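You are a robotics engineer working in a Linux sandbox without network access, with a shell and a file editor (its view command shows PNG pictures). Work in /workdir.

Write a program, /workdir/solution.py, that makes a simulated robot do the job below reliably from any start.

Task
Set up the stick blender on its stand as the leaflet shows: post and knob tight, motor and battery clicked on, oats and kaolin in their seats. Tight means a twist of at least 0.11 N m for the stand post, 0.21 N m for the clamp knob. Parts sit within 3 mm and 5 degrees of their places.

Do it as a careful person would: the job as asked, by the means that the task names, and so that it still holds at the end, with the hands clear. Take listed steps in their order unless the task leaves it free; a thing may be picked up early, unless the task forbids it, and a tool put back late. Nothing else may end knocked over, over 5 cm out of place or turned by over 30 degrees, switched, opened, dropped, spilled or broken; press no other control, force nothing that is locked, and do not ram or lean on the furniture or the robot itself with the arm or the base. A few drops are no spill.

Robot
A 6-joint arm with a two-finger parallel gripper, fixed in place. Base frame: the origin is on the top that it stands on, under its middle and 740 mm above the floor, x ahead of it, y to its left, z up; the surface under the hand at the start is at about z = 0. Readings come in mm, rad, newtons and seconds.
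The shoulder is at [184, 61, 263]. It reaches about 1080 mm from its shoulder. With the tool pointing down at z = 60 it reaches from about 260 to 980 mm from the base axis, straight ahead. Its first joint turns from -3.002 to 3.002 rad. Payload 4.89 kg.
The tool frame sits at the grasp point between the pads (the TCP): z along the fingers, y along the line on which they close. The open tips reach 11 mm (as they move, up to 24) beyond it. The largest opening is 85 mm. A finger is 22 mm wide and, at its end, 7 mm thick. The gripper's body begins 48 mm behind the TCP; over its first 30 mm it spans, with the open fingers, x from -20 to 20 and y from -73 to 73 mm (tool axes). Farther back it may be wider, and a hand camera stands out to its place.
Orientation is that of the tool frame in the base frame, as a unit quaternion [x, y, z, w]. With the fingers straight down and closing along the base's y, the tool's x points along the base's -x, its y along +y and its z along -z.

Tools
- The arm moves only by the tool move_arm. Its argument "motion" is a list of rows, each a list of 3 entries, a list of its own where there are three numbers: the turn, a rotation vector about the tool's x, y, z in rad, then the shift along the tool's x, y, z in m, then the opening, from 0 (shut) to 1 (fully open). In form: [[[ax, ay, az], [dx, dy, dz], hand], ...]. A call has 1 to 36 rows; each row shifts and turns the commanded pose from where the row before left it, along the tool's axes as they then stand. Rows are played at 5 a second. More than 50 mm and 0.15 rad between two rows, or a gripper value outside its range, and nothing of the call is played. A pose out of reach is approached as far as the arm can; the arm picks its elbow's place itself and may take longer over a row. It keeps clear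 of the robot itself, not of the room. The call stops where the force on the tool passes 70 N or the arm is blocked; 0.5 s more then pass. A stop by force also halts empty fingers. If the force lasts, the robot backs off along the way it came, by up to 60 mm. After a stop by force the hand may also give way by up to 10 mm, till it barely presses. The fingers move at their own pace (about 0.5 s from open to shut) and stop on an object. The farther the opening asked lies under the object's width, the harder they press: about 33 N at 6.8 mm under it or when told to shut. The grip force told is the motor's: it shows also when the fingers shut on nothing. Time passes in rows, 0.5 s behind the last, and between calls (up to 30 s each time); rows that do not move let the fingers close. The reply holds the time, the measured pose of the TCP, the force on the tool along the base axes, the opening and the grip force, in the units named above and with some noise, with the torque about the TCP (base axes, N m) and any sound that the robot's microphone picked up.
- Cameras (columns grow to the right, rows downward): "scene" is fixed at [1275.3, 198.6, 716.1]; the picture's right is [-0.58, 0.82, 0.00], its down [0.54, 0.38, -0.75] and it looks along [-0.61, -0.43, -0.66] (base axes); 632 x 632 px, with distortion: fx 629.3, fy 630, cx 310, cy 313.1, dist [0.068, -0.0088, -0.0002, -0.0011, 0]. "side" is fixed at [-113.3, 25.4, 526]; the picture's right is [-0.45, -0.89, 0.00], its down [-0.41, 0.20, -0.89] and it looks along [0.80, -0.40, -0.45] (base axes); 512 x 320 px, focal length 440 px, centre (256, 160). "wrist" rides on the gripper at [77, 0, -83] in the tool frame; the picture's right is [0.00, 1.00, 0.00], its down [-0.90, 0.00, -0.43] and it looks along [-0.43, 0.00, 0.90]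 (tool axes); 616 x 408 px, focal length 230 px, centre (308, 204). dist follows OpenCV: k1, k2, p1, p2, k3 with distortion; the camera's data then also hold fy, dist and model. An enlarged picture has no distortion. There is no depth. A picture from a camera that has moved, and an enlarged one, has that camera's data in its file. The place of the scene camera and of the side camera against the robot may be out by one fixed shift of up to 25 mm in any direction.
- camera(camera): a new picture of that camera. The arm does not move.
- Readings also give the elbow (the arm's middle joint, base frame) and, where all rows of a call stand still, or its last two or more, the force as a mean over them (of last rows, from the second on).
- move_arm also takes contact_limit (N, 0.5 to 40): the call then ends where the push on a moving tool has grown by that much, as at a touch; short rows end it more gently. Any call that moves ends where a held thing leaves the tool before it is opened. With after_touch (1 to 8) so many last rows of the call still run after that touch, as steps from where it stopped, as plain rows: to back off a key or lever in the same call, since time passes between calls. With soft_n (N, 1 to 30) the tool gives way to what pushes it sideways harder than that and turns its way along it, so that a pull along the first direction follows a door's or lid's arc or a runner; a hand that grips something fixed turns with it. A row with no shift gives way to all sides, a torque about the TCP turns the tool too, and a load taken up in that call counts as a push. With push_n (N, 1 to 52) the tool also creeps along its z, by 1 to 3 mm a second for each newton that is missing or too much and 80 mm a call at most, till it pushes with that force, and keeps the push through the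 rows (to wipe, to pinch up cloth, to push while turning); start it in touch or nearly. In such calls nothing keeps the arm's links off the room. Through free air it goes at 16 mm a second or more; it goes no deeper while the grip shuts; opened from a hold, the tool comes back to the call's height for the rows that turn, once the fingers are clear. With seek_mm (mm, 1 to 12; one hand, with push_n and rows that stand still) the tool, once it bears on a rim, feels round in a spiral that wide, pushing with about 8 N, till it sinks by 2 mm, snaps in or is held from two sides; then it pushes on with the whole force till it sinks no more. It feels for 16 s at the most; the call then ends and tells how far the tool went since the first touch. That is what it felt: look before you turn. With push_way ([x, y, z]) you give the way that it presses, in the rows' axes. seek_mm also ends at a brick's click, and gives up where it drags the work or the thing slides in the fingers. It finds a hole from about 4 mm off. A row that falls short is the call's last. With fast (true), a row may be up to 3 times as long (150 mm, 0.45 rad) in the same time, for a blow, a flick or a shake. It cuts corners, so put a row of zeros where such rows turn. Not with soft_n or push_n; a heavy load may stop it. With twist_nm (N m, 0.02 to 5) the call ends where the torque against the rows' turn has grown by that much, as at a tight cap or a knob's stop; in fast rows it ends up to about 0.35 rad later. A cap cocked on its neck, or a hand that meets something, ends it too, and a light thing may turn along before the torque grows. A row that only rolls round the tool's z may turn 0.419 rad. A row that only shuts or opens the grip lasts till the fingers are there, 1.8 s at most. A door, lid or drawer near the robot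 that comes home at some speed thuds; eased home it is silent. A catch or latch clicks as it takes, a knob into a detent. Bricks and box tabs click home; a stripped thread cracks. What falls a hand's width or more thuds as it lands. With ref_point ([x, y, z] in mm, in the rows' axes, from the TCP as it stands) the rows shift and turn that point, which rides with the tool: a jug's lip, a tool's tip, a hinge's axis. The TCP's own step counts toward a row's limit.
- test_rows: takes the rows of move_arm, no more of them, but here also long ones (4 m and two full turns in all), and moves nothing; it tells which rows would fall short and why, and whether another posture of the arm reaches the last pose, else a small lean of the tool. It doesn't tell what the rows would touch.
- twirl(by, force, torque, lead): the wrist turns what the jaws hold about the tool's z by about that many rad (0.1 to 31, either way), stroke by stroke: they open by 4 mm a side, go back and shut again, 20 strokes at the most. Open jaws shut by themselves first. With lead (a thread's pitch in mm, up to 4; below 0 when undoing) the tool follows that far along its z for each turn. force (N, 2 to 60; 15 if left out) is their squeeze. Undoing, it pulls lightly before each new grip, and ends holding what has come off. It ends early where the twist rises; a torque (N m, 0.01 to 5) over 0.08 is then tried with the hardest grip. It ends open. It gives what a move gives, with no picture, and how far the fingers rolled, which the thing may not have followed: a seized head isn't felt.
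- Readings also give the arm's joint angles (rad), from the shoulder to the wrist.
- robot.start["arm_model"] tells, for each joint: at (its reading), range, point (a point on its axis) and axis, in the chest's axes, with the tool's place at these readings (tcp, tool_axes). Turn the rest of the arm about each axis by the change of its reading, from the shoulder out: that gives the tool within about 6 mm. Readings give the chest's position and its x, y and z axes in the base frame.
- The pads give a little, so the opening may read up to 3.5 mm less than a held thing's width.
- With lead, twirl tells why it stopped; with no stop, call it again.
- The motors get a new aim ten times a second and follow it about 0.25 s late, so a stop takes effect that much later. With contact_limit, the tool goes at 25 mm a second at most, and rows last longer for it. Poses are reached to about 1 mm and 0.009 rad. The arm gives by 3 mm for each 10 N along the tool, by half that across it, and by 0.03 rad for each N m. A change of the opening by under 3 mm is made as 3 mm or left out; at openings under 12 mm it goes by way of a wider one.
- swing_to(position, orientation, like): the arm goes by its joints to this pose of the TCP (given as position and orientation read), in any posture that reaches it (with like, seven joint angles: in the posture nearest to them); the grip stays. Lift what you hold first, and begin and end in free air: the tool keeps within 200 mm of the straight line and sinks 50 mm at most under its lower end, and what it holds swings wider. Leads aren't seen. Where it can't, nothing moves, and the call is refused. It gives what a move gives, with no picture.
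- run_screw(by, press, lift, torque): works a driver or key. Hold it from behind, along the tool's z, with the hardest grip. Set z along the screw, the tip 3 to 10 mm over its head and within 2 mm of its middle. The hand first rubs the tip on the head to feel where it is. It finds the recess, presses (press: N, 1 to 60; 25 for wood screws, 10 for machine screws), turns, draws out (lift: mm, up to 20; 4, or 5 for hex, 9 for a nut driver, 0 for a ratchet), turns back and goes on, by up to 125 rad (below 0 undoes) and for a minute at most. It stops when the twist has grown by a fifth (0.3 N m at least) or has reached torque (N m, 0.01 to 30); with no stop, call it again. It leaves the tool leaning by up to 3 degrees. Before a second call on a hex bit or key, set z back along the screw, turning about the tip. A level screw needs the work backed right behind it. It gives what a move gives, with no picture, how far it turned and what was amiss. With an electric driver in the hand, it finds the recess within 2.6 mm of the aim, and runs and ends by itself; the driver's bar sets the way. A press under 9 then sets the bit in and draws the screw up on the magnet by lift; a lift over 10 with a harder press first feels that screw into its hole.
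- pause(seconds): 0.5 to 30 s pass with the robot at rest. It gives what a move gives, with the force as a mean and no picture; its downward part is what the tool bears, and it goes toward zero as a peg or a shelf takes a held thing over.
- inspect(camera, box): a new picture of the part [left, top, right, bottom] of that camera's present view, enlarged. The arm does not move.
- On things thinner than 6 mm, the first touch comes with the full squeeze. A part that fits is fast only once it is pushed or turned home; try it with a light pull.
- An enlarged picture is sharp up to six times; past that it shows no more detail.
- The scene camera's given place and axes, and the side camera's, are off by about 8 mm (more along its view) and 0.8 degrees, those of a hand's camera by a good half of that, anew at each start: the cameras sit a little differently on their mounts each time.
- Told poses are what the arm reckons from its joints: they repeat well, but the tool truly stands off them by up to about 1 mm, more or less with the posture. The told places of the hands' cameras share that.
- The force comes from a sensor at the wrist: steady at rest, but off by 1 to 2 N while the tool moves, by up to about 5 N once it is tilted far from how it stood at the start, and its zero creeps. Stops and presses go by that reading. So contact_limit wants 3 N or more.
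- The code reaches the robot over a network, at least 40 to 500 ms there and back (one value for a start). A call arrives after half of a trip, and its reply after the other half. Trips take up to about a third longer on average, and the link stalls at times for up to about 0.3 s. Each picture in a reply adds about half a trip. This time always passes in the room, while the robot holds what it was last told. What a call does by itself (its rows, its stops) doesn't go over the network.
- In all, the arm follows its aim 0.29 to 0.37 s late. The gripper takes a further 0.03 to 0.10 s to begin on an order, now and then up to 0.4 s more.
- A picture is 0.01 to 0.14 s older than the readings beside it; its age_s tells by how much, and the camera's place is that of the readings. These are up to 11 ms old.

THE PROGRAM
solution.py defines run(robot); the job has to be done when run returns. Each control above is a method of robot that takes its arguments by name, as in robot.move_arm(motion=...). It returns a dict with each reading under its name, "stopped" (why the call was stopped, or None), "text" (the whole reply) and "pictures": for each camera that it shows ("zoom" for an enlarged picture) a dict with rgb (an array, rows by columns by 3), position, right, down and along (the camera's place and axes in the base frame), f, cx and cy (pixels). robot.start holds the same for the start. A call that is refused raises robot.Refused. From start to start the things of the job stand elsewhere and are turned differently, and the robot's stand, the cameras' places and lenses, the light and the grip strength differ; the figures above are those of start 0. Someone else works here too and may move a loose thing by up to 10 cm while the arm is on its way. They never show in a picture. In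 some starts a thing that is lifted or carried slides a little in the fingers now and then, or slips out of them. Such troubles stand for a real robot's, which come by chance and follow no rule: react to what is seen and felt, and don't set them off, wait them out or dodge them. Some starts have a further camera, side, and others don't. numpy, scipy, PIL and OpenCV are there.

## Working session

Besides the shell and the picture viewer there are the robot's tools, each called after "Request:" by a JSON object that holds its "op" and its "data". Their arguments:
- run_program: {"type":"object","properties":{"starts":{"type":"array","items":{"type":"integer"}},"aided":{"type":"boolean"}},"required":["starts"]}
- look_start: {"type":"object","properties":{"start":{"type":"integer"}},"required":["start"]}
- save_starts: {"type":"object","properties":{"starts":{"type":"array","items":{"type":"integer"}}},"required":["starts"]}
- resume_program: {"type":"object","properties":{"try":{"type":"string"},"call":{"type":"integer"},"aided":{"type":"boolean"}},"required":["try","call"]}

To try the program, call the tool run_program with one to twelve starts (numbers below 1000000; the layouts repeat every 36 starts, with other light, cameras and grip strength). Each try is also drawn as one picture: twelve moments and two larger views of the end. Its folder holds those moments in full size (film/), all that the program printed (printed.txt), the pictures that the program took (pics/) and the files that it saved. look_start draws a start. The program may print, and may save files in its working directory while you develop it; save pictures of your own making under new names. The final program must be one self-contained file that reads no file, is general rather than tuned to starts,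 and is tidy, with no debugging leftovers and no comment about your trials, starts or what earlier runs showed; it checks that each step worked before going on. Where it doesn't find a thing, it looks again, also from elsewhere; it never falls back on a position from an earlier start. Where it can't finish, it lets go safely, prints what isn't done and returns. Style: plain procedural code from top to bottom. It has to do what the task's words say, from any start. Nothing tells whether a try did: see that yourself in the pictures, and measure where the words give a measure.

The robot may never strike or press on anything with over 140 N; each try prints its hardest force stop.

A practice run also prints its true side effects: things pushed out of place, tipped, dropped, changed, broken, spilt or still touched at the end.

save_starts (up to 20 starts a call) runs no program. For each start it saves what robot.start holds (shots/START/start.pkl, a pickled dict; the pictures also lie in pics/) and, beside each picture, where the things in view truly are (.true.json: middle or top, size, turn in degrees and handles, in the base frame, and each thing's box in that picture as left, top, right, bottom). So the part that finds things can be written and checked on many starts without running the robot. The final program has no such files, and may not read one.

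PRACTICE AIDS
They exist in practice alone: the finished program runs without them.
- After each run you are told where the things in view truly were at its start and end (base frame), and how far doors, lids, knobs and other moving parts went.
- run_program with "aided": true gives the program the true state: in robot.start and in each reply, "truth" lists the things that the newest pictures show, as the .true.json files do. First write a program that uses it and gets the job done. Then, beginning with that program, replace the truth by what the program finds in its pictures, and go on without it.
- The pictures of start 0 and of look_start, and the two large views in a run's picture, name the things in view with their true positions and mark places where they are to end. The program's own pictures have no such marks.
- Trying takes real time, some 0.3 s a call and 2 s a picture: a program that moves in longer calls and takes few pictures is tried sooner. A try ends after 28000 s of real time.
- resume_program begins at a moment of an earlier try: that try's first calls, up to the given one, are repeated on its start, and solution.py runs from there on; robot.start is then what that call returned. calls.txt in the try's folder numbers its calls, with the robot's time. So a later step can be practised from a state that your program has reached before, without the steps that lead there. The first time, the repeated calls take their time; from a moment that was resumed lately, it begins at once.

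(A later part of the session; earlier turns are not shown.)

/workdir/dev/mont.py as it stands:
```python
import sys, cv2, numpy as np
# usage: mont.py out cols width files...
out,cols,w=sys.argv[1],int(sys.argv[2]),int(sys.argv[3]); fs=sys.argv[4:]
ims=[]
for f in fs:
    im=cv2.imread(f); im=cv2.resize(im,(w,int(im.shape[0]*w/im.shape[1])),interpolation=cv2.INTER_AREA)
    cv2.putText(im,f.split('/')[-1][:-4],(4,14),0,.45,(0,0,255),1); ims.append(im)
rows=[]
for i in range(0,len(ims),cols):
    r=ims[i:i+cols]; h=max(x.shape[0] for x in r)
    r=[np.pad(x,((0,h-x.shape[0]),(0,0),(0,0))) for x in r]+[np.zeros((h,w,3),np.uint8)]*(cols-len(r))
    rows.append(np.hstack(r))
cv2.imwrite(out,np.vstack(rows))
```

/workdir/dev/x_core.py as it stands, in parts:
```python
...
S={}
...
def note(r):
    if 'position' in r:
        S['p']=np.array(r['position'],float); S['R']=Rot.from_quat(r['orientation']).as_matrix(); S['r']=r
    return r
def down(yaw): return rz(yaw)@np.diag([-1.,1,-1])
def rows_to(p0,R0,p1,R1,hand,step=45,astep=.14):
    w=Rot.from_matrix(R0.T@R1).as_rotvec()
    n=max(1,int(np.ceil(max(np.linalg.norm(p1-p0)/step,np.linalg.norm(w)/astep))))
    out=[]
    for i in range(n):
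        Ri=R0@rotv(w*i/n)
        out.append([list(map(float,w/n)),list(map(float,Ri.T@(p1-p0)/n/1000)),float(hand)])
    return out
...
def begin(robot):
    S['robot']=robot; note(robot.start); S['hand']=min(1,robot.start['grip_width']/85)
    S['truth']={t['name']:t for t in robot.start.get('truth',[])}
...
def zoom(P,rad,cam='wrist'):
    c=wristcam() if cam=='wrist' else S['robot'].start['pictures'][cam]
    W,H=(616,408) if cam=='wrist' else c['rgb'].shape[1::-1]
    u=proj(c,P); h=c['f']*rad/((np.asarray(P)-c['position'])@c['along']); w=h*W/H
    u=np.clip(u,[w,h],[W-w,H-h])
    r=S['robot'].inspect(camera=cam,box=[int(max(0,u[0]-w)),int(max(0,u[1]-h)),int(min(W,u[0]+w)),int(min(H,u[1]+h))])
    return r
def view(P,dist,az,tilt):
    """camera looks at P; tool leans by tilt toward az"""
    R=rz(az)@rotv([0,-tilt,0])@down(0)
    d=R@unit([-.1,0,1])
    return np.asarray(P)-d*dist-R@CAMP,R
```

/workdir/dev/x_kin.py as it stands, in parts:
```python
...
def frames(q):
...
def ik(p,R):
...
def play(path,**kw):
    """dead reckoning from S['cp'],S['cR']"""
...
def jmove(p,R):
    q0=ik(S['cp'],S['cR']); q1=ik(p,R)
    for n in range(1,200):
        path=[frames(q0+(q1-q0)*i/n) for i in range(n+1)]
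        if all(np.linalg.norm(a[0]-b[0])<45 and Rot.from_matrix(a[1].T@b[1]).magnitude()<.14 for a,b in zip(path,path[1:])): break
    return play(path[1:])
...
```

```bash
cd /workdir; ls -la --time-style=full-iso runs; d=$(ls -d runs/* | tail -1); ls $d; cat $d/printed.txt | cut -c1-300
```

```text
total 36
drwxr-xr-x 9 agent agent 4096 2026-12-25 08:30:37.596439024 +0000 .
drwxr-xr-x 7 agent agent 4096 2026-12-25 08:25:12.996422305 +0000 ..
drwxr-xr-x 4 agent agent 4096 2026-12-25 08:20:36.356408056 +0000 002_start0
drwxr-xr-x 3 agent agent 4096 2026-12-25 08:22:53.640415127 +0000 004_start20
drwxr-xr-x 4 agent agent 4096 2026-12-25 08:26:46.660427129 +0000 005_start2
drwxr-xr-x 4 agent agent 4096 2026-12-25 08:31:16.500441028 +0000 006_start0
drwxr-xr-x 4 agent agent 4096 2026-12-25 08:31:15.780440991 +0000 006_start15
drwxr-xr-x 4 agent agent 4096 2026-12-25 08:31:15.116440956 +0000 006_start20
drwxr-xr-x 4 agent agent 4096 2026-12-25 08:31:13.316440864 +0000 006_start7
calls.txt
film
film.png
pics
printed.txt
solution.py
survey.pkl
up [ 0.  -0.2 -0.3] [ 0. -2.  0.] [-0.6, 0.2, -0.3] [-0.04, -0.07, 0.0]
moved [ 0.5 -0.4  0.2] [ 2.07  1.93 -1.8 ] [-0.2, 0.2, 0.9] [-0.03, -0.01, 0.02]
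pic [ 0.5 -0.4  0.2] [ 2.07  1.93 -1.8 ] [-0.2, 0.2, 0.9] [-0.03, -0.01, 0.02]
pic2 [ 0.5 -0.4  0.2] [ 2.07  1.93 -1.8 ] [-0.2, 0.2, 0.9] [-0.03, -0.01, 0.02]
moved [-0.84 -0.29 -0.1 ] [ 1.93 -0.51  0.58] [0.3, 0.8, 0.1] [-0.11, 0.04, 0.0]
pic [-0.84 -0.29 -0.1 ] [ 1.93 -0.51  0.58] [0.3, 0.8, 0.1] [-0.11, 0.04, 0.0]
pic2 [-0.84 -0.29 -0.1 ] [ 1.93 -0.51  0.58] [0.3, 0.8, 0.1] [-0.11, 0.04, 0.0]
moved [ 0.    0.68 -0.5 ] [-0.09 -4.47  3.16] [0.1, 0.5, 0.5] [-0.07, 0.05, 0.02]
pic [ 0.    0.68 -0.5 ] [-0.09 -4.47  3.16] [0.1, 0.5, 0.5] [-0.07, 0.05, 0.02]
pic2 [ 0.    0.68 -0.5 ] [-0.09 -4.47  3.16] [0.1, 0.5, 0.5] [-0.07, 0.05, 0.02]
moved [ 1.07  0.78 -0.5 ] [-1.82  1.51 -1.88] [-1.2, 0.5, -0.3] [-0.08, -0.18, 0.02]
pic [ 1.07  0.78 -0.5 ] [-1.82  1.51 -1.88] [-1.2, 0.5, -0.3] [-0.08, -0.18, 0.02]
pic2 [ 1.07  0.78 -0.5 ] [-1.82  1.51 -1.88] [-1.2, 0.5, -0.3] [-0.08, -0.18, 0.02]
moved [ 0.42 -0.04 -0.4 ] [-2.98 -1.2  -3.56] [-0.7, 0.4, -0.3] [-0.06, -0.13, 0.02]
pic [ 0.42 -0.04 -0.4 ] [-2.98 -1.2  -3.56] [-0.7, 0.4, -0.3] [-0.06, -0.13, 0.02]
pic2 [ 0.42 -0.04 -0.4 ] [-2.98 -1.2  -3.56] [-0.7, 0.4, -0.3] [-0.06, -0.13, 0.02]
moved [ 0.82 -0.19  0.3 ] [ 1.66  1.12 -2.76] [0.5, 0.9, 0.0] [-0.14, 0.07, 0.0]
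paused [ 0.82 -0.09  0.1 ] [ 0.54  2.78 -4.42] [0.5, 1.2, 0.5] [-0.18, 0.07, 0.0]
moved [ 0.55  0.03 -0.2 ] [-0.    0.    1.46] [-0.1, 0.6, 1.5] [-0.1, -0.01, 0.02]
paused [ 0.65  0.03 -0.1 ] [-0.    0.    3.42] [-0.2, 0.6, 1.6] [-0.1, -0.03, 0.03]
moved [ 0.24 -0.4   0.5 ] [-2.76  0.62 -0.94] [-0.6, 0.5, 0.2] [-0.08, -0.1, 0.01]
paused [ 0.34 -0.5   0.5 ] [-2.76  0.62 -0.94] [-0.7, 0.8, 0.3] [-0.11, -0.09, 0.01]
moved [0.53 0.17 0.3 ] [1.75 4.12 0.74] [0.2, 0.7, 1.5] [-0.1, 0.04, 0.02]
paused [0.53 0.17 0.1 ] [1.75 4.12 2.73] [0.5, 0.8, 1.4] [-0.12, 0.08, 0.02]
```

```bash
cd /workdir; cat > /tmp/k.py <<'EOF'
import pickle, numpy as np
from scipy.spatial.transform import Rotation as Rot
np.set_printoptions(precision=2, suppress=True, linewidth=160)
for s in (0,7):
  for d in pickle.load(open(f'runs/006_start{s}/survey.pkl','rb')):
    if 'zoom' not in d['pictures']: continue
    c=d['pictures']['zoom']
    R=Rot.from_quat(d['orientation']).as_matrix()
    print(s,R.T@(c['position']-d['position']),(c['position']-d['position']-R@[77,0,-82.3]),R.T@c['along']*1000,R.T@c['right']*1000)
print(pickle.load(open(f'runs/006_start15/survey.pkl','rb'))[4]['text'])
EOF
python3 /tmp/k.py; cat runs/006_start15/calls.txt | head -12; d=runs/006_start7/pics; python3 dev/mont.py /tmp/a.png 3 616 $(ls $d/*wrist.png | tail -5) $(ls $d/*zoom.png | tail -4)
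```

```text
1 1.5 s move_arm
2 4.2 s move_arm
3 4.3 s camera
4 4.4 s inspect
5 6.2 s move_arm
6 6.3 s camera
7 6.4 s inspect
8 8.0 s move_arm
9 8.1 s camera
10 8.2 s inspect
11 12.3 s move_arm
12 12.4 s cameraTraceback (most recent call last):
  File "/tmp/k.py", line 8, in <module>
    R=Rot.from_quat(d['orientation']).as_matrix()
                    ~^^^^^^^^^^^^^^^
KeyError: 'orientation'
```

View /tmp/a.png

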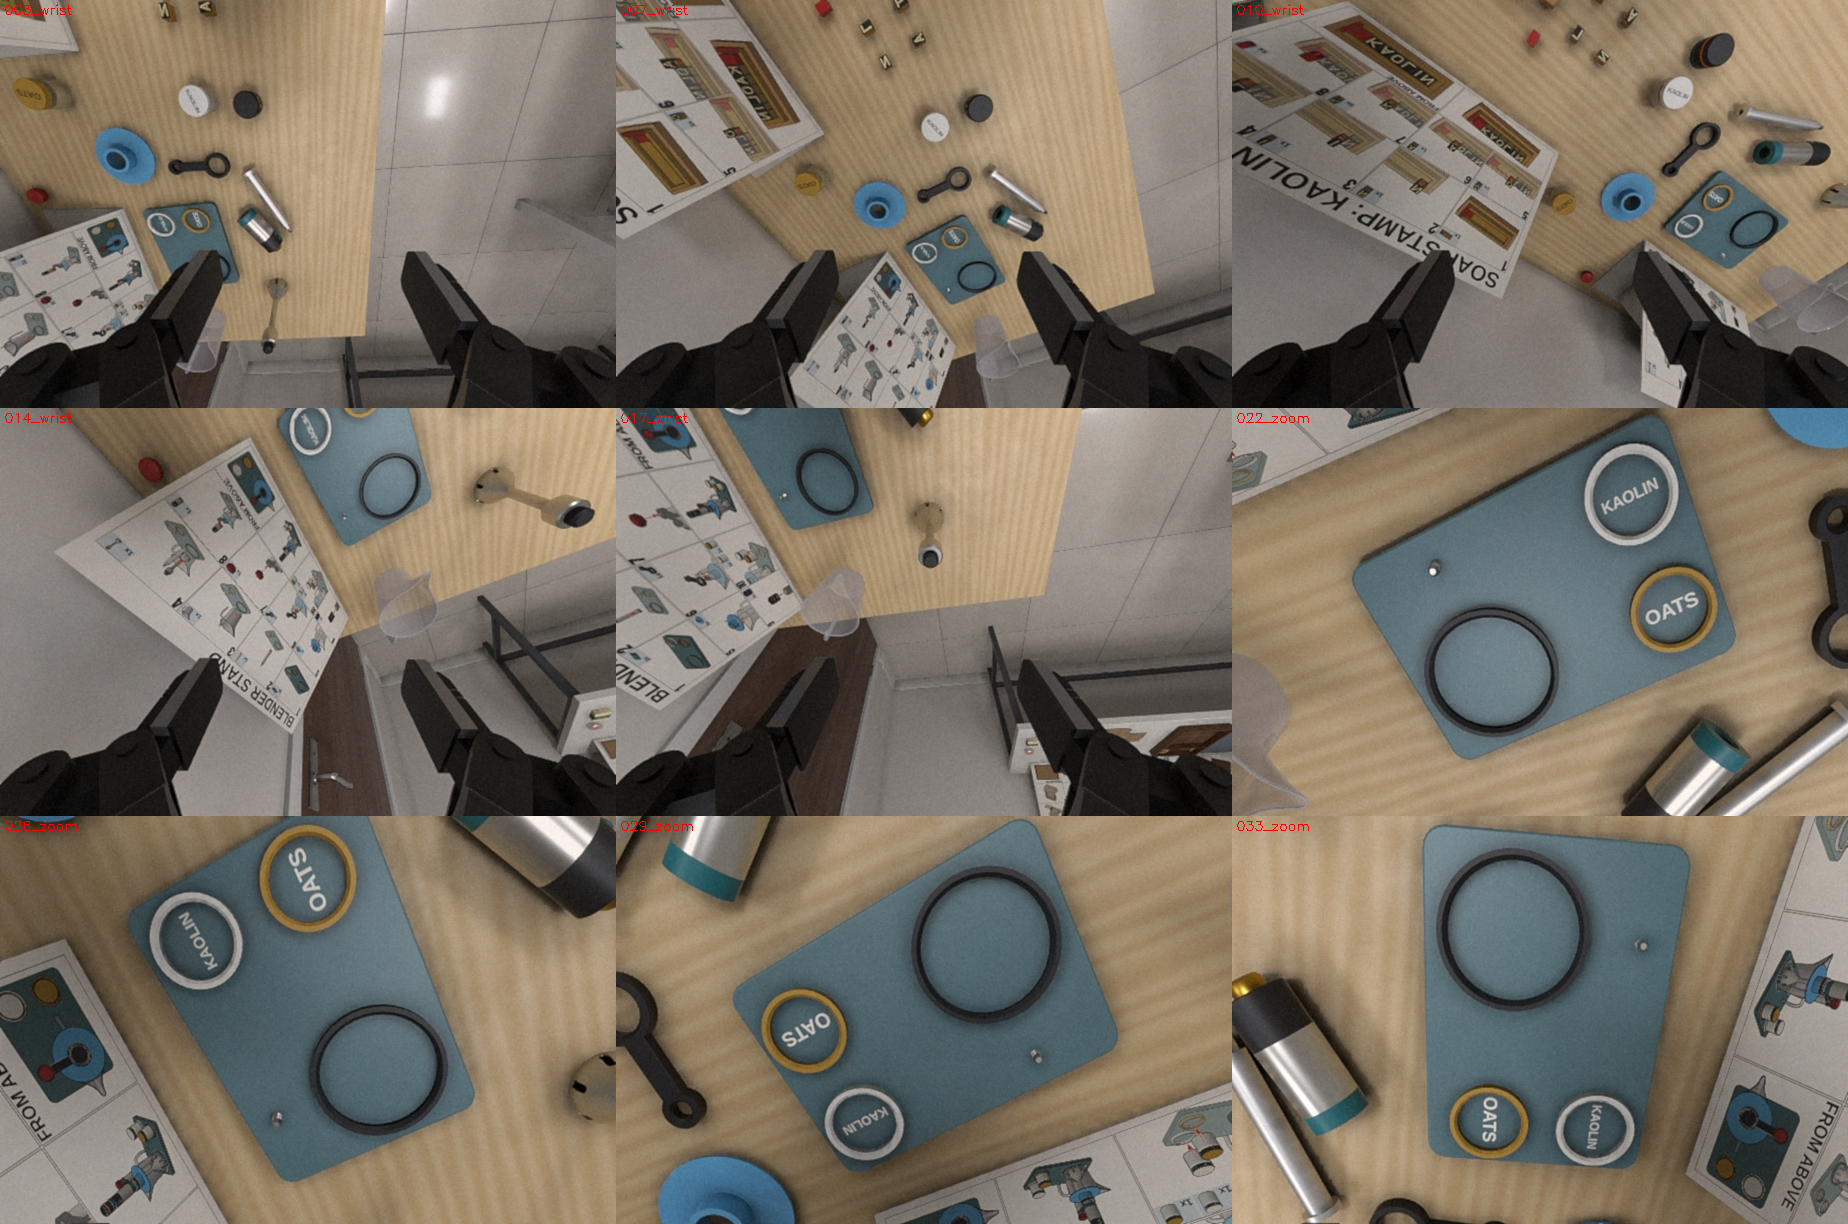

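```bash
cd /workdir; cat > dev/e3.py <<'EOF'
def run(robot):
    begin(robot); T=S['truth']; S['cp'],S['cR']=S['p'],S['R']
    L=open('log.txt','w')
    play([(np.r_[S['p'][:2],400],S['R'])])
    r=robot.camera(camera='wrist'); print(r.keys(),r['text'],file=L)
    b=-1.2
    for a,rad,z,yaw in [(b,500,400,0),(b,500,400,1.5),(b,500,400,-1.5),(b,500,400,3),(b+.8,700,400,3),(b+.8,400,350,0)]:
        jmove(np.array([60+rad*np.cos(a),rad*np.sin(a),z]),down(a+yaw)); note(robot.pause(seconds=1))
        c=robot.camera(camera='wrist')['pictures']['wrist']; R=S['R']
        print(R.T@(c['position']-S['p']),(c['position']-S['p']-R@[77,0,-82.3]),R.T@c['along']*1000,R.T@c['right']*1000,file=L)
    for a,rad,z in [(-1.9,500,400),(-1.9,700,400),(-1.9,700,100),(-2.3,600,300),(-2.6,600,300),(0,250,100),(0,900,200),(0,900,215),(0,870,330)]:
        p=np.array([60+rad*np.cos(a),rad*np.sin(a),z]); R=down(a); q0=ik(S['cp'],S['cR']); q1=ik(p,R)
        if q1 is None: print('noik',a,rad,z,file=L); continue
        path=[frames(q0+(q1-q0)*i/30) for i in range(31)]
        rows=[rows_to(*x,*y,1,1e3,9)[0] for x,y in zip(path,path[1:])]
        r=robot.test_rows(motion=rows); print(a,rad,z,q1,list(r),r['text'],file=L)
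    r=jmove(np.array([60+500*np.cos(-1.9),500*np.sin(-1.9),400]),down(-1.9)); print(r['text'],r['stopped'],file=L)
    robot.camera(camera='scene')
    L.close()
EOF
cd dev; cat x_core.py x_kin.py e3.py > ../solution.py
```

```text
(no output)
```

Request:
{"op": "run_program", "data": {"starts": [15]}}

```text
start 15: the program ran to its end; ended at 40 s after 30 calls; force stops 0; side effects: none; picture: runs/007_start15/film.png
truly, at the start (base frame, mm): blender stand base middle [237.0, -635.0, 15.0], turned -134.0 degrees; blending jug middle [354.0, -850.0, 60.0], turned 137.0 degrees; stand blender shaft middle [490.0, -601.0, 90.0], turned 172.0 degrees; splash lid middle [38.0, -543.0, 17.0], turned 139.0 degrees; holder arm middle [144.0, -488.0, 7.0], turned -139.0 degrees; oats dose jar middle [-119.0, -641.0, 28.0], turned 46.0 degrees; kaolin dose jar middle [211.0, -326.0, 28.0], turned -106.0 degrees; stand post middle [249.0, -438.0, 13.0], turned -143.0 degrees; clamp knob middle [406.0, -472.0, 11.0], turned 53.0 degrees; blender motor middle [398.0, -679.0, 23.0], turned -164.0 degrees; battery pack middle [103.0, -308.0, 22.0], turned 79.0 degrees; letter n block middle [5.0, -285.0, 12.0], turned -135.0 degrees; letter l block middle [-34.0, -246.0, 12.0], turned -45.0 degrees; letter a block middle [51.0, -239.0, 12.0], turned 135.0 degrees; lock wedge middle [-105.0, -239.0, 11.0], turned 135.0 degrees; soap stamp leaflet middle [-305.0, -355.0, 133.0], turned 135.0 degrees
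truly, at the end (base frame, mm): blender stand base middle [237.0, -635.0, 15.0], turned -134.0 degrees; blending jug middle [354.0, -850.0, 60.0], turned 137.0 degrees; stand blender shaft middle [490.0, -601.0, 90.0], turned 172.0 degrees; splash lid middle [38.0, -543.0, 17.0], turned 139.0 degrees; holder arm middle [144.0, -488.0, 7.0], turned -139.0 degrees; oats dose jar middle [-119.0, -641.0, 28.0], turned 46.0 degrees; kaolin dose jar middle [211.0, -326.0, 28.0], turned -106.0 degrees; stand post middle [249.0, -438.0, 13.0], turned -143.0 degrees; clamp knob middle [406.0, -472.0, 11.0], turned 53.0 degrees; blender motor middle [398.0, -679.0, 23.0], turned -164.0 degrees; battery pack middle [103.0, -308.0, 22.0], turned 79.0 degrees; letter n block middle [5.0, -285.0, 12.0], turned -135.0 degrees; soap stamp leaflet middle [-305.0, -355.0, 133.0], turned 135.0 degrees; letter l block middle [-34.0, -246.0, 12.0], turned -45.0 degrees
```

```bash
cd /workdir; d=$(ls -d runs/* | tail -1); cat $d/log.txt | cut -c1-700; cp $(ls $d/pics/*scene.png | tail -1) /tmp/a.png
```

```text
dict_keys(['stopped', 'text', 'taken', 'pictures']) taken
[ 77.2   -1.41 -82.13] [-1.38 -0.32 -0.17] [-430.44   -2.06  902.63] [  0.17 999.97   2.4 ]
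[ 78.02   0.29 -82.07] [-1.06 -0.02 -0.23] [-428.16   -0.17  903.68] [  -0.04 1000.      0.17]
[ 75.86  -0.66 -82.21] [-1.32  0.11 -0.1 ] [-432.42    0.    901.62] [ -0.55 999.95  -0.32]
[ 76.77   1.26 -82.42] [-1.28 -0.07  0.12] [-429.55    0.91  903.08] [  -1.73 1000.03   -1.76]
[ 75.94   0.59 -82.39] [-1.21  0.11  0.09] [-432.09    0.99  901.85] [  0.21 999.97  -1.02]
[ 77.9   -0.75 -82.09] [-1.14 -0.28 -0.22] [-429.68   -0.57  903.  ] [   0.54 1000.03    0.9 ]
-1.9 500 400 [-2.17 -0.02  1.71  1.69  1.57 -0.27] ['stopped', 'text', 'would fall short', 'pictures'] would fall short: row 25, 26, 27, 28, 29, 30 (row 25: the arm would meet the robot's body; short by 12.0 mm and 0.017 rad; another posture of the arm reaches the last pose)
-1.9 700 400 [-2.09  0.48  1.09  1.57  1.57 -0.19] ['stopped', 'text', 'would fall short', 'pictures'] would fall short: row 24, 25, 26, 27, 28, 29, 30 (row 24: the arm would meet the robot's body; short by 9.0 mm and 0.017 rad; no clear posture reaches the last pose from here; it does with the tool turned by [0.105, -0.244, 0.0] rad about the base axes)
-1.9 700 100 [-2.09  0.71  1.52  2.24  1.57 -0.19] ['stopped', 'text', 'would fall short', 'pictures'] would fall short: row 26, 27, 28, 29, 30 (row 26: the arm would meet the robot's body; short by 17.0 mm and 0.017 rad; no clear posture reaches the last pose from here; it does with the tool turned by [0.105, 0.244, 0.0] rad about the base axes)
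-2.3 600 300 [-2.53  0.27  1.63  1.91  1.57 -0.23] ['stopped', 'text', 'would fall short', 'pictures'] would fall short: row 20, 21, 22, 23, 24, 25, 26, 27, 28, 29, 30 (row 20: the arm would meet the robot's body; short by 13.0 mm and 0.017 rad; another posture of the arm reaches the last pose)
-2.6 600 300 [-2.83  0.27  1.63  1.91  1.57 -0.23] ['stopped', 'text', 'would fall short', 'pictures'] would fall short: row 17, 18, 19, 20, 21, 22, 23, 24, 25, 26, 27, 28, 29, 30 (row 17: the arm would meet the robot's body; short by 7.0 mm and 0.017 rad; another posture of the arm reaches the last pose)
0 250 100 [-0.57 -0.22  2.82  2.6   1.57 -0.57] ['stopped', 'text', 'would fall short', 'pictures'] would fall short: row 27, 28, 29, 30 (row 27: the arm would meet the robot's body; short by 4.0 mm and 0.0 rad; no clear posture reaches the last pose from here; it does with the tool turned by [-0.262, 0.017, 0.0] rad about the base axes)
0 900 200 [-0.15  1.22  0.26  1.48  1.57 -0.15] ['stopped', 'text', 'every row is in reach', 'pictures'] every row is in reach
0 900 215 [-0.15  1.24  0.19  1.43  1.57 -0.15] ['stopped', 'text', 'every row is in reach', 'pictures'] every row is in reach
noik 0 870 330
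time_s: 39.8
position: [-15.6, -485.1, 392.7]
orientation: [0.743, 0.669, 0.004, 0.0]
force: [0.5, 0.1, 0.2]
torque: [0.0, 0.06, -0.01]
grip_width: 85.3
gripper_force: 0.0
joint angles: [-2.004, -0.033, 0.0, 1.738, 1.696, 1.567, -0.328]
elbow: [71.9, 10.1, 688.1]
out of reach, approached as far as the arm can: row 14 (row 14: the arm would meet the robot's body; short by 5.0 mm and 0.017 rad)
joints allow a turn about the tool's z of: [3.316, -2.618]
chest position: [0.1, -0.0, 263.0]
chest axes: [[1.0, -0.0001, 0.0], [0.0001, 1.0, 0.0], [0.0, 0.0, 1.0]] None
```

View /tmp/a.png

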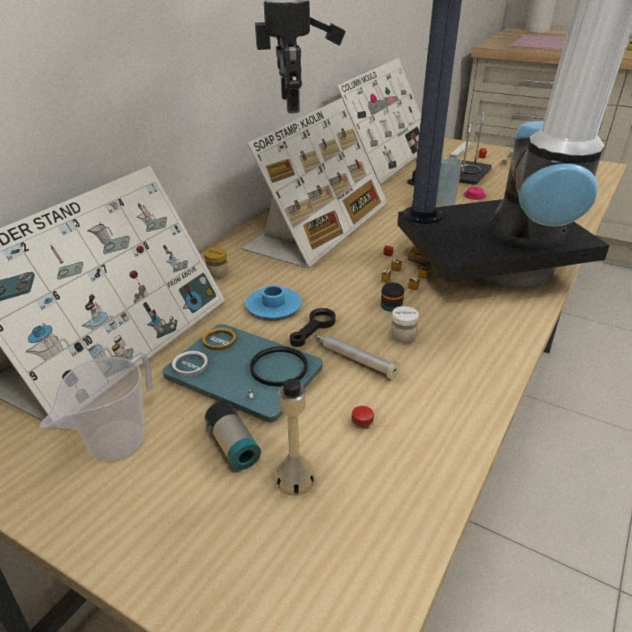

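```bash
cd /workdir
cat > dev/tools.py <<'EOF'
import numpy as np, cv2, json, pickle
from scipy.spatial.transform import Rotation as Rot
np.set_printoptions(precision=2, suppress=True, linewidth=160)
def load(f):
    c={k:(np.array(v,float) if isinstance(v,list) else v) for k,v in json.load(open(f[:-4]+'.json')).items()}
    c['rgb']=cv2.imread(f)[:,:,::-1].copy(); return c
def proj(c,P):
    d=np.asarray(P,float)-c['position']; z=d@c['along']
    return np.stack([c['cx']+c['f']*(d@c['right'])/z,c['cy']+c['f']*(d@c['down'])/z],-1)
def back(c,u,v,z):
    d=c['along']+c['right']*(u-c['cx'])/c['f']+c['down']*(v-c['cy'])/c['f']
    return c['position']+d*(z-c['position'][2])/d[2]
def rect(c,O,ex,ey,xr,yr,s,grid=10):
    X,Y=np.meshgrid(np.arange(xr[0],xr[1],1/s),np.arange(yr[1],yr[0],-1/s))
    uv=(proj(c,np.asarray(O)+X[...,None]*np.asarray(ex)+Y[...,None]*np.asarray(ey))-.5).astype(np.float32)
    im=cv2.remap(c['rgb'][:,:,::-1].copy(),uv[...,0],uv[...,1],cv2.INTER_CUBIC)
    if grid:
        ov=im.copy()
        for x in range(int(np.ceil(xr[0]/grid))*grid,xr[1],grid):
            u=int((x-xr[0])*s); cv2.line(ov,(u,0),(u,im.shape[0]),(255,0,255),1); cv2.putText(im,str(x),(u+1,10),0,.33,(0,0,255),1); cv2.putText(ov,str(x),(u+1,10),0,.33,(0,0,255),1)
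        for y in range(int(np.ceil(yr[0]/grid))*grid,yr[1],grid):
            v=int((yr[1]-y)*s); cv2.line(ov,(0,v),(im.shape[1],v),(255,0,255),1); cv2.putText(im,str(y),(1,v-1),0,.33,(0,0,255),1); cv2.putText(ov,str(y),(1,v-1),0,.33,(0,0,255),1)
        im=cv2.addWeighted(im,.75,ov,.25,0)
    return im
EOF
cat > /tmp/k.py <<'EOF'
import sys; sys.path.insert(0,'dev')
from tools import *
c=load('runs/007_start15/pics/'+sorted(__import__('os').listdir('runs/007_start15/pics'))[-1])
for u,v in [(398,212),(445,272),(607,244),(425,213),(412,215),(440,215)]: print(back(c,u,v,100))
c=load('runs/006_start7/pics/022_zoom.png'); a=np.radians(-177)
cv2.imwrite('/tmp/a.png',rect(c,[811,-332,22],[np.cos(a),np.sin(a),0],[-np.sin(a),np.cos(a),0],(-130,130),(-95,95),5))
EOF
python3 /tmp/k.py
```

```text
[-107.48 -203.84  100.  ]
[ 171.54 -218.39  100.  ]
[149.79 158.   100.  ]
[ -86.83 -145.83  100.  ]
[ -84.21 -178.98  100.  ]
[ -68.22 -117.13  100.  ]
```

View /tmp/a.png

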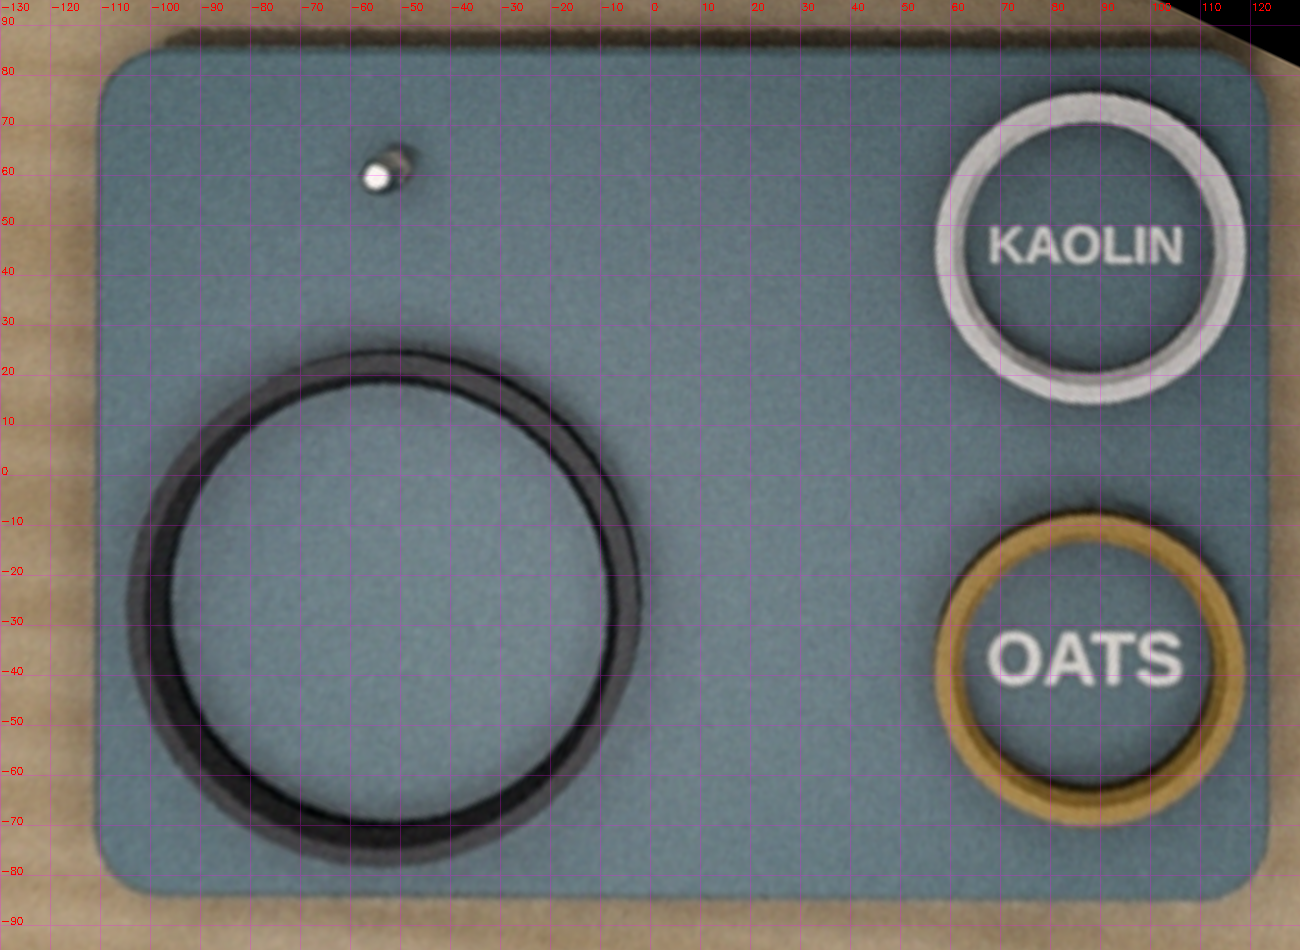

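```bash
cd /workdir; cat > dev/e4.py <<'EOF'
def run(robot):
    begin(robot); T=S['truth']; S['cp'],S['cR']=S['p'],S['R']
    play([(np.r_[S['p'][:2],400],S['R'])])
    out={}
    def shot(tag,p,R,P,rad):
        if ik(p,R) is None: print('noik',tag); return
        r=jmove(p,R)
        if 'out of reach' in r['text']: print(tag,'short'); S['cp'],S['cR']=S['p'],S['R']
        note(robot.pause(seconds=.5)); r=zoom(P,rad)
        c=r['pictures']['zoom']; c={k:c[k] for k in c}; c['p']=S['p']; c['R']=S['R']; out.setdefault(tag,[]).append(c)
    B=np.array(T['blender stand base']['centre']); b=np.arctan2(B[1],B[0]-60)
    for yaw,z in [(1.6,300),(0,230),(-1.6,300),(-2.6,230)]:
        R=down(b+yaw); shot('base',np.r_[B[:2],z]-R[:,0]*(77-.3*(z+70))*0.5,R,B,145)
    for n,rad in [('blender stand base',100),('holder arm',75),('stand post',105),('battery pack',45),('splash lid',75),('clamp knob',35),('kaolin dose jar',45),('oats dose jar',45),('stand blender shaft',110),('blending jug',115),('blender motor',75)]:
        P=np.array(T[n]['centre'])
        az=np.arctan2(P[1],P[0]-60)
        for tilt,da in ((0.1,0),(.75,-.9),(.9,-.5 if P[0]<600 else .3)):
            p,R=view(P,330,az+da,tilt)
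            p[2]=max(p[2],215)
            shot(n,p,R,P,rad)
    pickle.dump(out,open('shots.pkl','wb'))
EOF
cd dev; cat x_core.py x_kin.py e4.py > ../solution.py
```

```text
(no output)
```

Request:
{"op": "run_program", "data": {"starts": [3,11], "aided": true}}

```text
start 3: the program ran to its end; ended at 171 s after 106 calls; force stops 0; side effects: none; picture: runs/008_start3/film.png
truly, at the start (base frame, mm): blender stand base middle [700.0, -349.0, 15.0], turned 174.0 degrees; blending jug middle [950.0, -357.0, 60.0], turned -142.0 degrees; stand blender shaft middle [916.0, -179.0, 90.0], turned 161.0 degrees; splash lid middle [474.0, -407.0, 17.0], turned 178.0 degrees; holder arm middle [464.0, -294.0, 7.0], turned 101.0 degrees; oats dose jar middle [357.0, -471.0, 28.0], turned 24.0 degrees; kaolin dose jar middle [319.0, -260.0, 28.0], turned -102.0 degrees; stand post middle [561.0, -203.0, 13.0], turned -169.0 degrees; clamp knob middle [791.0, -135.0, 11.0], turned 60.0 degrees; blender motor middle [929.0, -56.0, 23.0], turned -3.0 degrees; battery pack middle [700.0, -159.0, 22.0], turned -91.0 degrees; soap stamp leaflet middle [85.0, -517.0, 133.0], turned 180.0 degrees; lock wedge middle [145.0, -293.0, 11.0], turned 180.0 degrees; letter n block middle [255.0, -248.0, 12.0], turned -90.0 degrees; letter l block middle [200.0, -248.0, 12.0], turned 0.0 degrees; letter a block middle [255.0, -183.0, 12.0], turned 180.0 degrees
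truly, at the end (base frame, mm): blender stand base middle [700.0, -349.0, 15.0], turned 174.0 degrees; blending jug middle [950.0, -357.0, 60.0], turned -142.0 degrees; stand blender shaft middle [916.0, -179.0, 90.0], turned 161.0 degrees; splash lid middle [474.0, -407.0, 17.0], turned 178.0 degrees; holder arm middle [464.0, -294.0, 7.0], turned 101.0 degrees; oats dose jar middle [357.0, -471.0, 28.0], turned 24.0 degrees; kaolin dose jar middle [319.0, -260.0, 28.0], turned -102.0 degrees; stand post middle [561.0, -203.0, 13.0], turned -169.0 degrees; clamp knob middle [791.0, -135.0, 11.0], turned 60.0 degrees; blender motor middle [929.0, -56.0, 23.0], turned -3.0 degrees; battery pack middle [700.0, -159.0, 22.0], turned -91.0 degrees
truly, parts that move: light switch rocker turns from -7 (shut) to 7 (open) degrees: 7 at the start, 7 to 7 on the way, 7 at the end
kaolin dose jar short
noik stand blender shaft
noik blending jug

start 11: the program ran to its end; ended at 155 s after 109 calls; force stops 0; side effects: none; picture: runs/008_start11/film.png
truly, at the start (base frame, mm): blender stand base middle [714.0, -312.0, 15.0], turned -88.0 degrees; blending jug middle [951.0, -369.0, 60.0], turned -2.0 degrees; stand blender shaft middle [882.0, -216.0, 90.0], turned -175.0 degrees; splash lid middle [430.0, -413.0, 17.0], turned 180.0 degrees; holder arm middle [340.0, -240.0, 7.0], turned 31.0 degrees; oats dose jar middle [567.0, -224.0, 28.0], turned -3.0 degrees; kaolin dose jar middle [628.0, -132.0, 28.0], turned 27.0 degrees; stand post middle [523.0, -289.0, 13.0], turned 146.0 degrees; clamp knob middle [552.0, -112.0, 11.0], turned 104.0 degrees; blender motor middle [745.0, -117.0, 23.0], turned -23.0 degrees; battery pack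 middle [403.0, -101.0, 22.0], turned 153.0 degrees
truly, at the end (base frame, mm): blender stand base middle [714.0, -312.0, 15.0], turned -88.0 degrees; blending jug middle [951.0, -369.0, 60.0], turned -2.0 degrees; stand blender shaft middle [882.0, -216.0, 90.0], turned -175.0 degrees; splash lid middle [430.0, -413.0, 17.0], turned 180.0 degrees; holder arm middle [340.0, -240.0, 7.0], turned 31.0 degrees; oats dose jar middle [567.0, -224.0, 28.0], turned -3.0 degrees; kaolin dose jar middle [628.0, -132.0, 28.0], turned 27.0 degrees; stand post middle [523.0, -289.0, 13.0], turned 146.0 degrees; clamp knob middle [552.0, -112.0, 11.0], turned 104.0 degrees; blender motor middle [745.0, -117.0, 23.0], turned -23.0 degrees; battery pack middle [403.0, -101.0, 22.0], turned 153.0 degrees; letter a block middle [205.0, -183.0, 12.0], turned 180.0 degrees; letter n block middle [205.0, -248.0, 12.0], turned -90.0 degrees
truly, parts that move: light switch rocker turns from -7 (shut) to 7 (open) degrees: 7 at the start, 7 to 7 on the way, 7 at the end
holder arm short
battery pack short
noik blending jug
```

```bash
cd /workdir; cat > dev/meas.py <<'EOF'
from tools import *
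from scipy.optimize import least_squares
def rotv(v): return Rot.from_rotvec(np.asarray(v,float)).as_matrix()
def prep(c):
    lab=cv2.cvtColor(c['rgb'].astype(np.float32)/255,cv2.COLOR_RGB2Lab)
    A=np.c_[c['right'],c['down'],c['along']]; A=Rot.from_matrix(A).as_matrix()
    return dict(at=np.array(c['position'],float),axes=A,f=c['f'],mid=np.array([c['cx'],c['cy']])-.5,lab=cv2.GaussianBlur(lab,(0,0),.8),rgb=c['rgb'])
def fix(p,e): return dict(p,at=p['at']+p['axes']@e[:3],axes=p['axes']@rotv(e[3:6]/1000))
def project(p,P):
    d=(P-p['at'])@p['axes']; return p['f']*d[...,:2]/d[...,2:]+p['mid']
def toc(p): return dict(position=p['at'],right=p['axes'][:,0],down=p['axes'][:,1],along=p['axes'][:,2],f=p['f'],cx=p['mid'][0]+.5,cy=p['mid'][1]+.5,rgb=p['rgb'])
def snap(p,P,T,W,reach):
    uv=project(p,P); t=project(p,P+T*.1)-uv; t/=np.linalg.norm(t,axis=1)[:,None]+1e-12
    n=np.c_[-t[:,1],t[:,0]]
    px=p['f']/np.linalg.norm(P-p['at'],axis=1).mean()
    k=np.arange(-int(reach*px*2)-3,int(reach*px*2)+4)*.5
    g=(uv[:,None]+k[None,:,None]*n[:,None]).astype(np.float32)
    prof=sum(cv2.remap(p['lab'],g+np.float32(s*t[:,None]),None,cv2.INTER_LINEAR,borderValue=(np.nan,)*3) for s in (-1.5,0,1.5))/3
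    d=prof[:,2:]-prof[:,:-2]
    s=np.where(W.any(1)[:,None],-(d*W[:,None]).sum(2),np.linalg.norm(d,axis=2))
    ok=np.isfinite(s).all(1); s=np.nan_to_num(s)
    i=s.argmax(1); ok&=(i>0)&(i<s.shape[1]-1); i=np.clip(i,1,s.shape[1]-2); r=np.arange(len(s))
    a,b,c=s[r,i-1],s[r,i],s[r,i+1]
    off=k[1:-1][i]+.25*(a-c)/np.minimum(a-2*b+c,-1e-6)
    ok&=b>1.5
    return uv+off[:,None]*n,n/px,ok
def circle(c,r,n=60):
    a=np.arange(n)*2*np.pi/n; u=np.c_[np.cos(a),np.sin(a),0*a]
    return np.asarray(c)+r*u,np.c_[-u[:,1],u[:,0],0*a],u
def base_edges(g,eye):
    E=[]
    def add(P,T,W,keep): E.append((P,T,np.tile(W,(len(P),1)).astype(float),keep))
    far=lambda P,u:((eye-P)*u).sum(1)<0
    for cy,W in ((g['ky'],[1,0,0]),(g['oy'],[.5,0,1])):
        P,T,u=circle([g['sx'],cy,g['zs']],g['rs']); add(P,T,W,far(P,u))
    P,T,u=circle([g['jx'],g['jy'],g['zj']],g['rj'],90); add(P,T,[-1,0,0],far(P,u))
    P,T,u=circle([g['jx'],g['jy'],g['zp']],g['rji'],90); add(P,-T,[-1,0,0],far(P,u))
    P,T,u=circle([g['jx'],g['jy'],g['zp']],g['rj'],90); add(P,T,[-1,0,0],~far(P,u))
    for k in range(4):
        u=np.array([np.cos(k*np.pi/2),np.sin(k*np.pi/2),0]); t=np.array([-u[1],u[0],0]); a,b=(g['hx'],g['hy'])[::1 if k%2==0 else -1]
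        P=u*a+np.linspace(-1,1,40)[:,None]*t*(70 if k%2==0 else 100)+[0,0,g['zp']]; add(P,np.tile(t,(40,1)),[0,-.5,-1],far(P,u))
    return [np.concatenate(x) for x in zip(*E)]
G=dict(sx=82.5,ky=45,oy=-39,zs=22,rs=31,jx=-59,jy=-26,zj=22,rj=51.5,rji=44,zp=14,hx=117.5,hy=85)
def calib(sets,free,G):
    G=dict(G); keys=list(free); n=len(sets)
    x=np.r_[[G[k] for k in keys],np.concatenate([np.r_[b,np.zeros(6)] for pics,b in sets])]
    def un(x): return dict(G,**dict(zip(keys,x))),x[len(keys):].reshape(n,9)
    for it,reach in enumerate((9,6,3,2,1.2,1,1)):
        g,X=un(x); M=[]
        for j,(pics,b) in enumerate(sets):
            R=rotv([0,0,X[j,2]]); o=np.r_[X[j,:2],0]
            for p in pics:
                q=fix(p,X[j,3:]); eye=(q['at']-o)@R; P,T,W,keep=base_edges(g,eye)
                uv,nn,ok=snap(q,P@R.T+o,T@R.T,W,reach); M.append((j,p,eye,uv,nn,ok&keep))
        def res(x):
            g,X=un(x); out=[(X[:,3:]/[5,5,5,8,8,8]).ravel()*.2]
            out.append((x[:len(keys)]-[G[k] for k in keys])*(10 if it<3 else .05))
            for j,p,eye,uv,nn,ok in M:
                P=base_edges(g,eye)[0]@rotv([0,0,X[j,2]]).T+np.r_[X[j,:2],0]
                out.append(((project(fix(p,X[j,3:]),P)-uv)*nn).sum(1)[ok])
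            return np.concatenate(out)
        r=least_squares(res,x,loss='soft_l1',f_scale=reach/6,x_scale='jac',max_nfev=8); x=r.x
    print('med',np.median(np.abs(r.fun)),len(r.fun))
    return un(x)
if __name__=='__main__':
    sets=[]
    for s,b in ((3,(700,-349,174)),(11,(714,-312,-88))):
        D=pickle.load(open(f'../runs/008_start{s}/shots.pkl','rb'))
        al=[c for v in D.values() for c in v]
        dl=np.array([c['position']-c['p']-c['R']@[76.9,0,-82.3] for c in al]); print(dl.mean(0),dl.std(0))
        for c in al: c['position']=c['position']-dl.mean(0)
        sets.append(([prep(c) for c in D['base']+D['blender stand base']],np.array([b[0],b[1],np.radians(b[2])])))
        pickle.dump(D,open(f'/tmp/D{s}.pkl','wb'))
    g,X=calib(sets,[k for k in G if k not in('hx',)],G); print({k:round(float(v),2) for k,v in g.items()}); print(X,np.degrees(X[:,2]))
    pickle.dump((g,X),open('/tmp/cal.pkl','wb'))
EOF
cd dev; time python3 meas.py
```

```text
[-0.95 -0.02  0.  ] [0.26 0.28 0.19]
[-0.2   1.42 -0.22] [0.23 0.27 0.24]
med 0.10884004566895641 4799
{'sx': 80.81, 'ky': 46.24, 'oy': -36.07, 'zs': 23.17, 'rs': 30.16, 'jx': -57.73, 'jy': -24.97, 'zj': 23.24, 'rj': 50.08, 'rji': 43.86, 'zp': 14.75, 'hx': 117.5, 'hy': 84.9}
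[[ 699.89 -348.94    3.03   -2.84    2.92   -1.62   -5.41   -2.09   -3.44]
 [ 713.45 -312.39   -1.53   -1.24    5.4    -0.8     2.18   -6.17    6.3 ]] [173.78 -87.69]
real	0m20.853s
user	0m23.987s
sys	0m0.747s
```

```bash
cd /workdir/dev; cat > /tmp/k.py <<'EOF'
import sys; sys.path.insert(0,'/workdir/dev')
from meas import *
g,X=pickle.load(open('/tmp/cal.pkl','rb'))
D={s:pickle.load(open(f'/tmp/D{s}.pkl','rb')) for s in (3,11)}
def pic(s,n,i): return fix(prep(D[s][n][i]),X[0 if s==3 else 1,3:])
def side(s,n,i,O,xr,yr,sc):
    p=pic(s,n,i); O=np.array(O,float); d=O-p['at']; ex=np.array([d[1],-d[0],0]); ex/=np.linalg.norm(ex)
    return rect(toc(p),O,ex,[0,0,1],xr,yr,sc)
def flat(s,n,i,O,a,xr,yr,sc):
    a=np.radians(a); return rect(toc(pic(s,n,i)),O,[np.cos(a),np.sin(a),0],[-np.sin(a),np.cos(a),0],xr,yr,sc)
def cat(ims,ax):
    m=max(i.shape[1-ax] for i in ims)
    return np.concatenate([np.pad(i,[(0,m-i.shape[0]),(0,4),(0,0)] if ax else [(0,4),(0,m-i.shape[1]),(0,0)]) for i in ims],ax)
if __name__=='__main__':
  a=cat([flat(3,'stand post',0,[561,-203,13],-169,(-100,100),(-22,22),6),flat(11,'stand post',0,[523,-289,13],146,(-100,100),(-22,22),6),
   cat([flat(3,'holder arm',0,[464,-294,14],191,(-70,70),(-32,32),6),flat(3,'clamp knob',0,[791,-135,18],0,(-25,25),(-25,25),6)],1),flat(11,'blender motor',0,[745,-117,23],-23,(-70,70),(-32,32),6)],0)
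  b=side(11,'stand blender shaft',2,[882,-216,0],(-40,40),(-30,200),5.5)
  cv2.imwrite('/tmp/a.png',cat([a,b],1))
EOF
python3 /tmp/k.py
```

```text
(no output)
```

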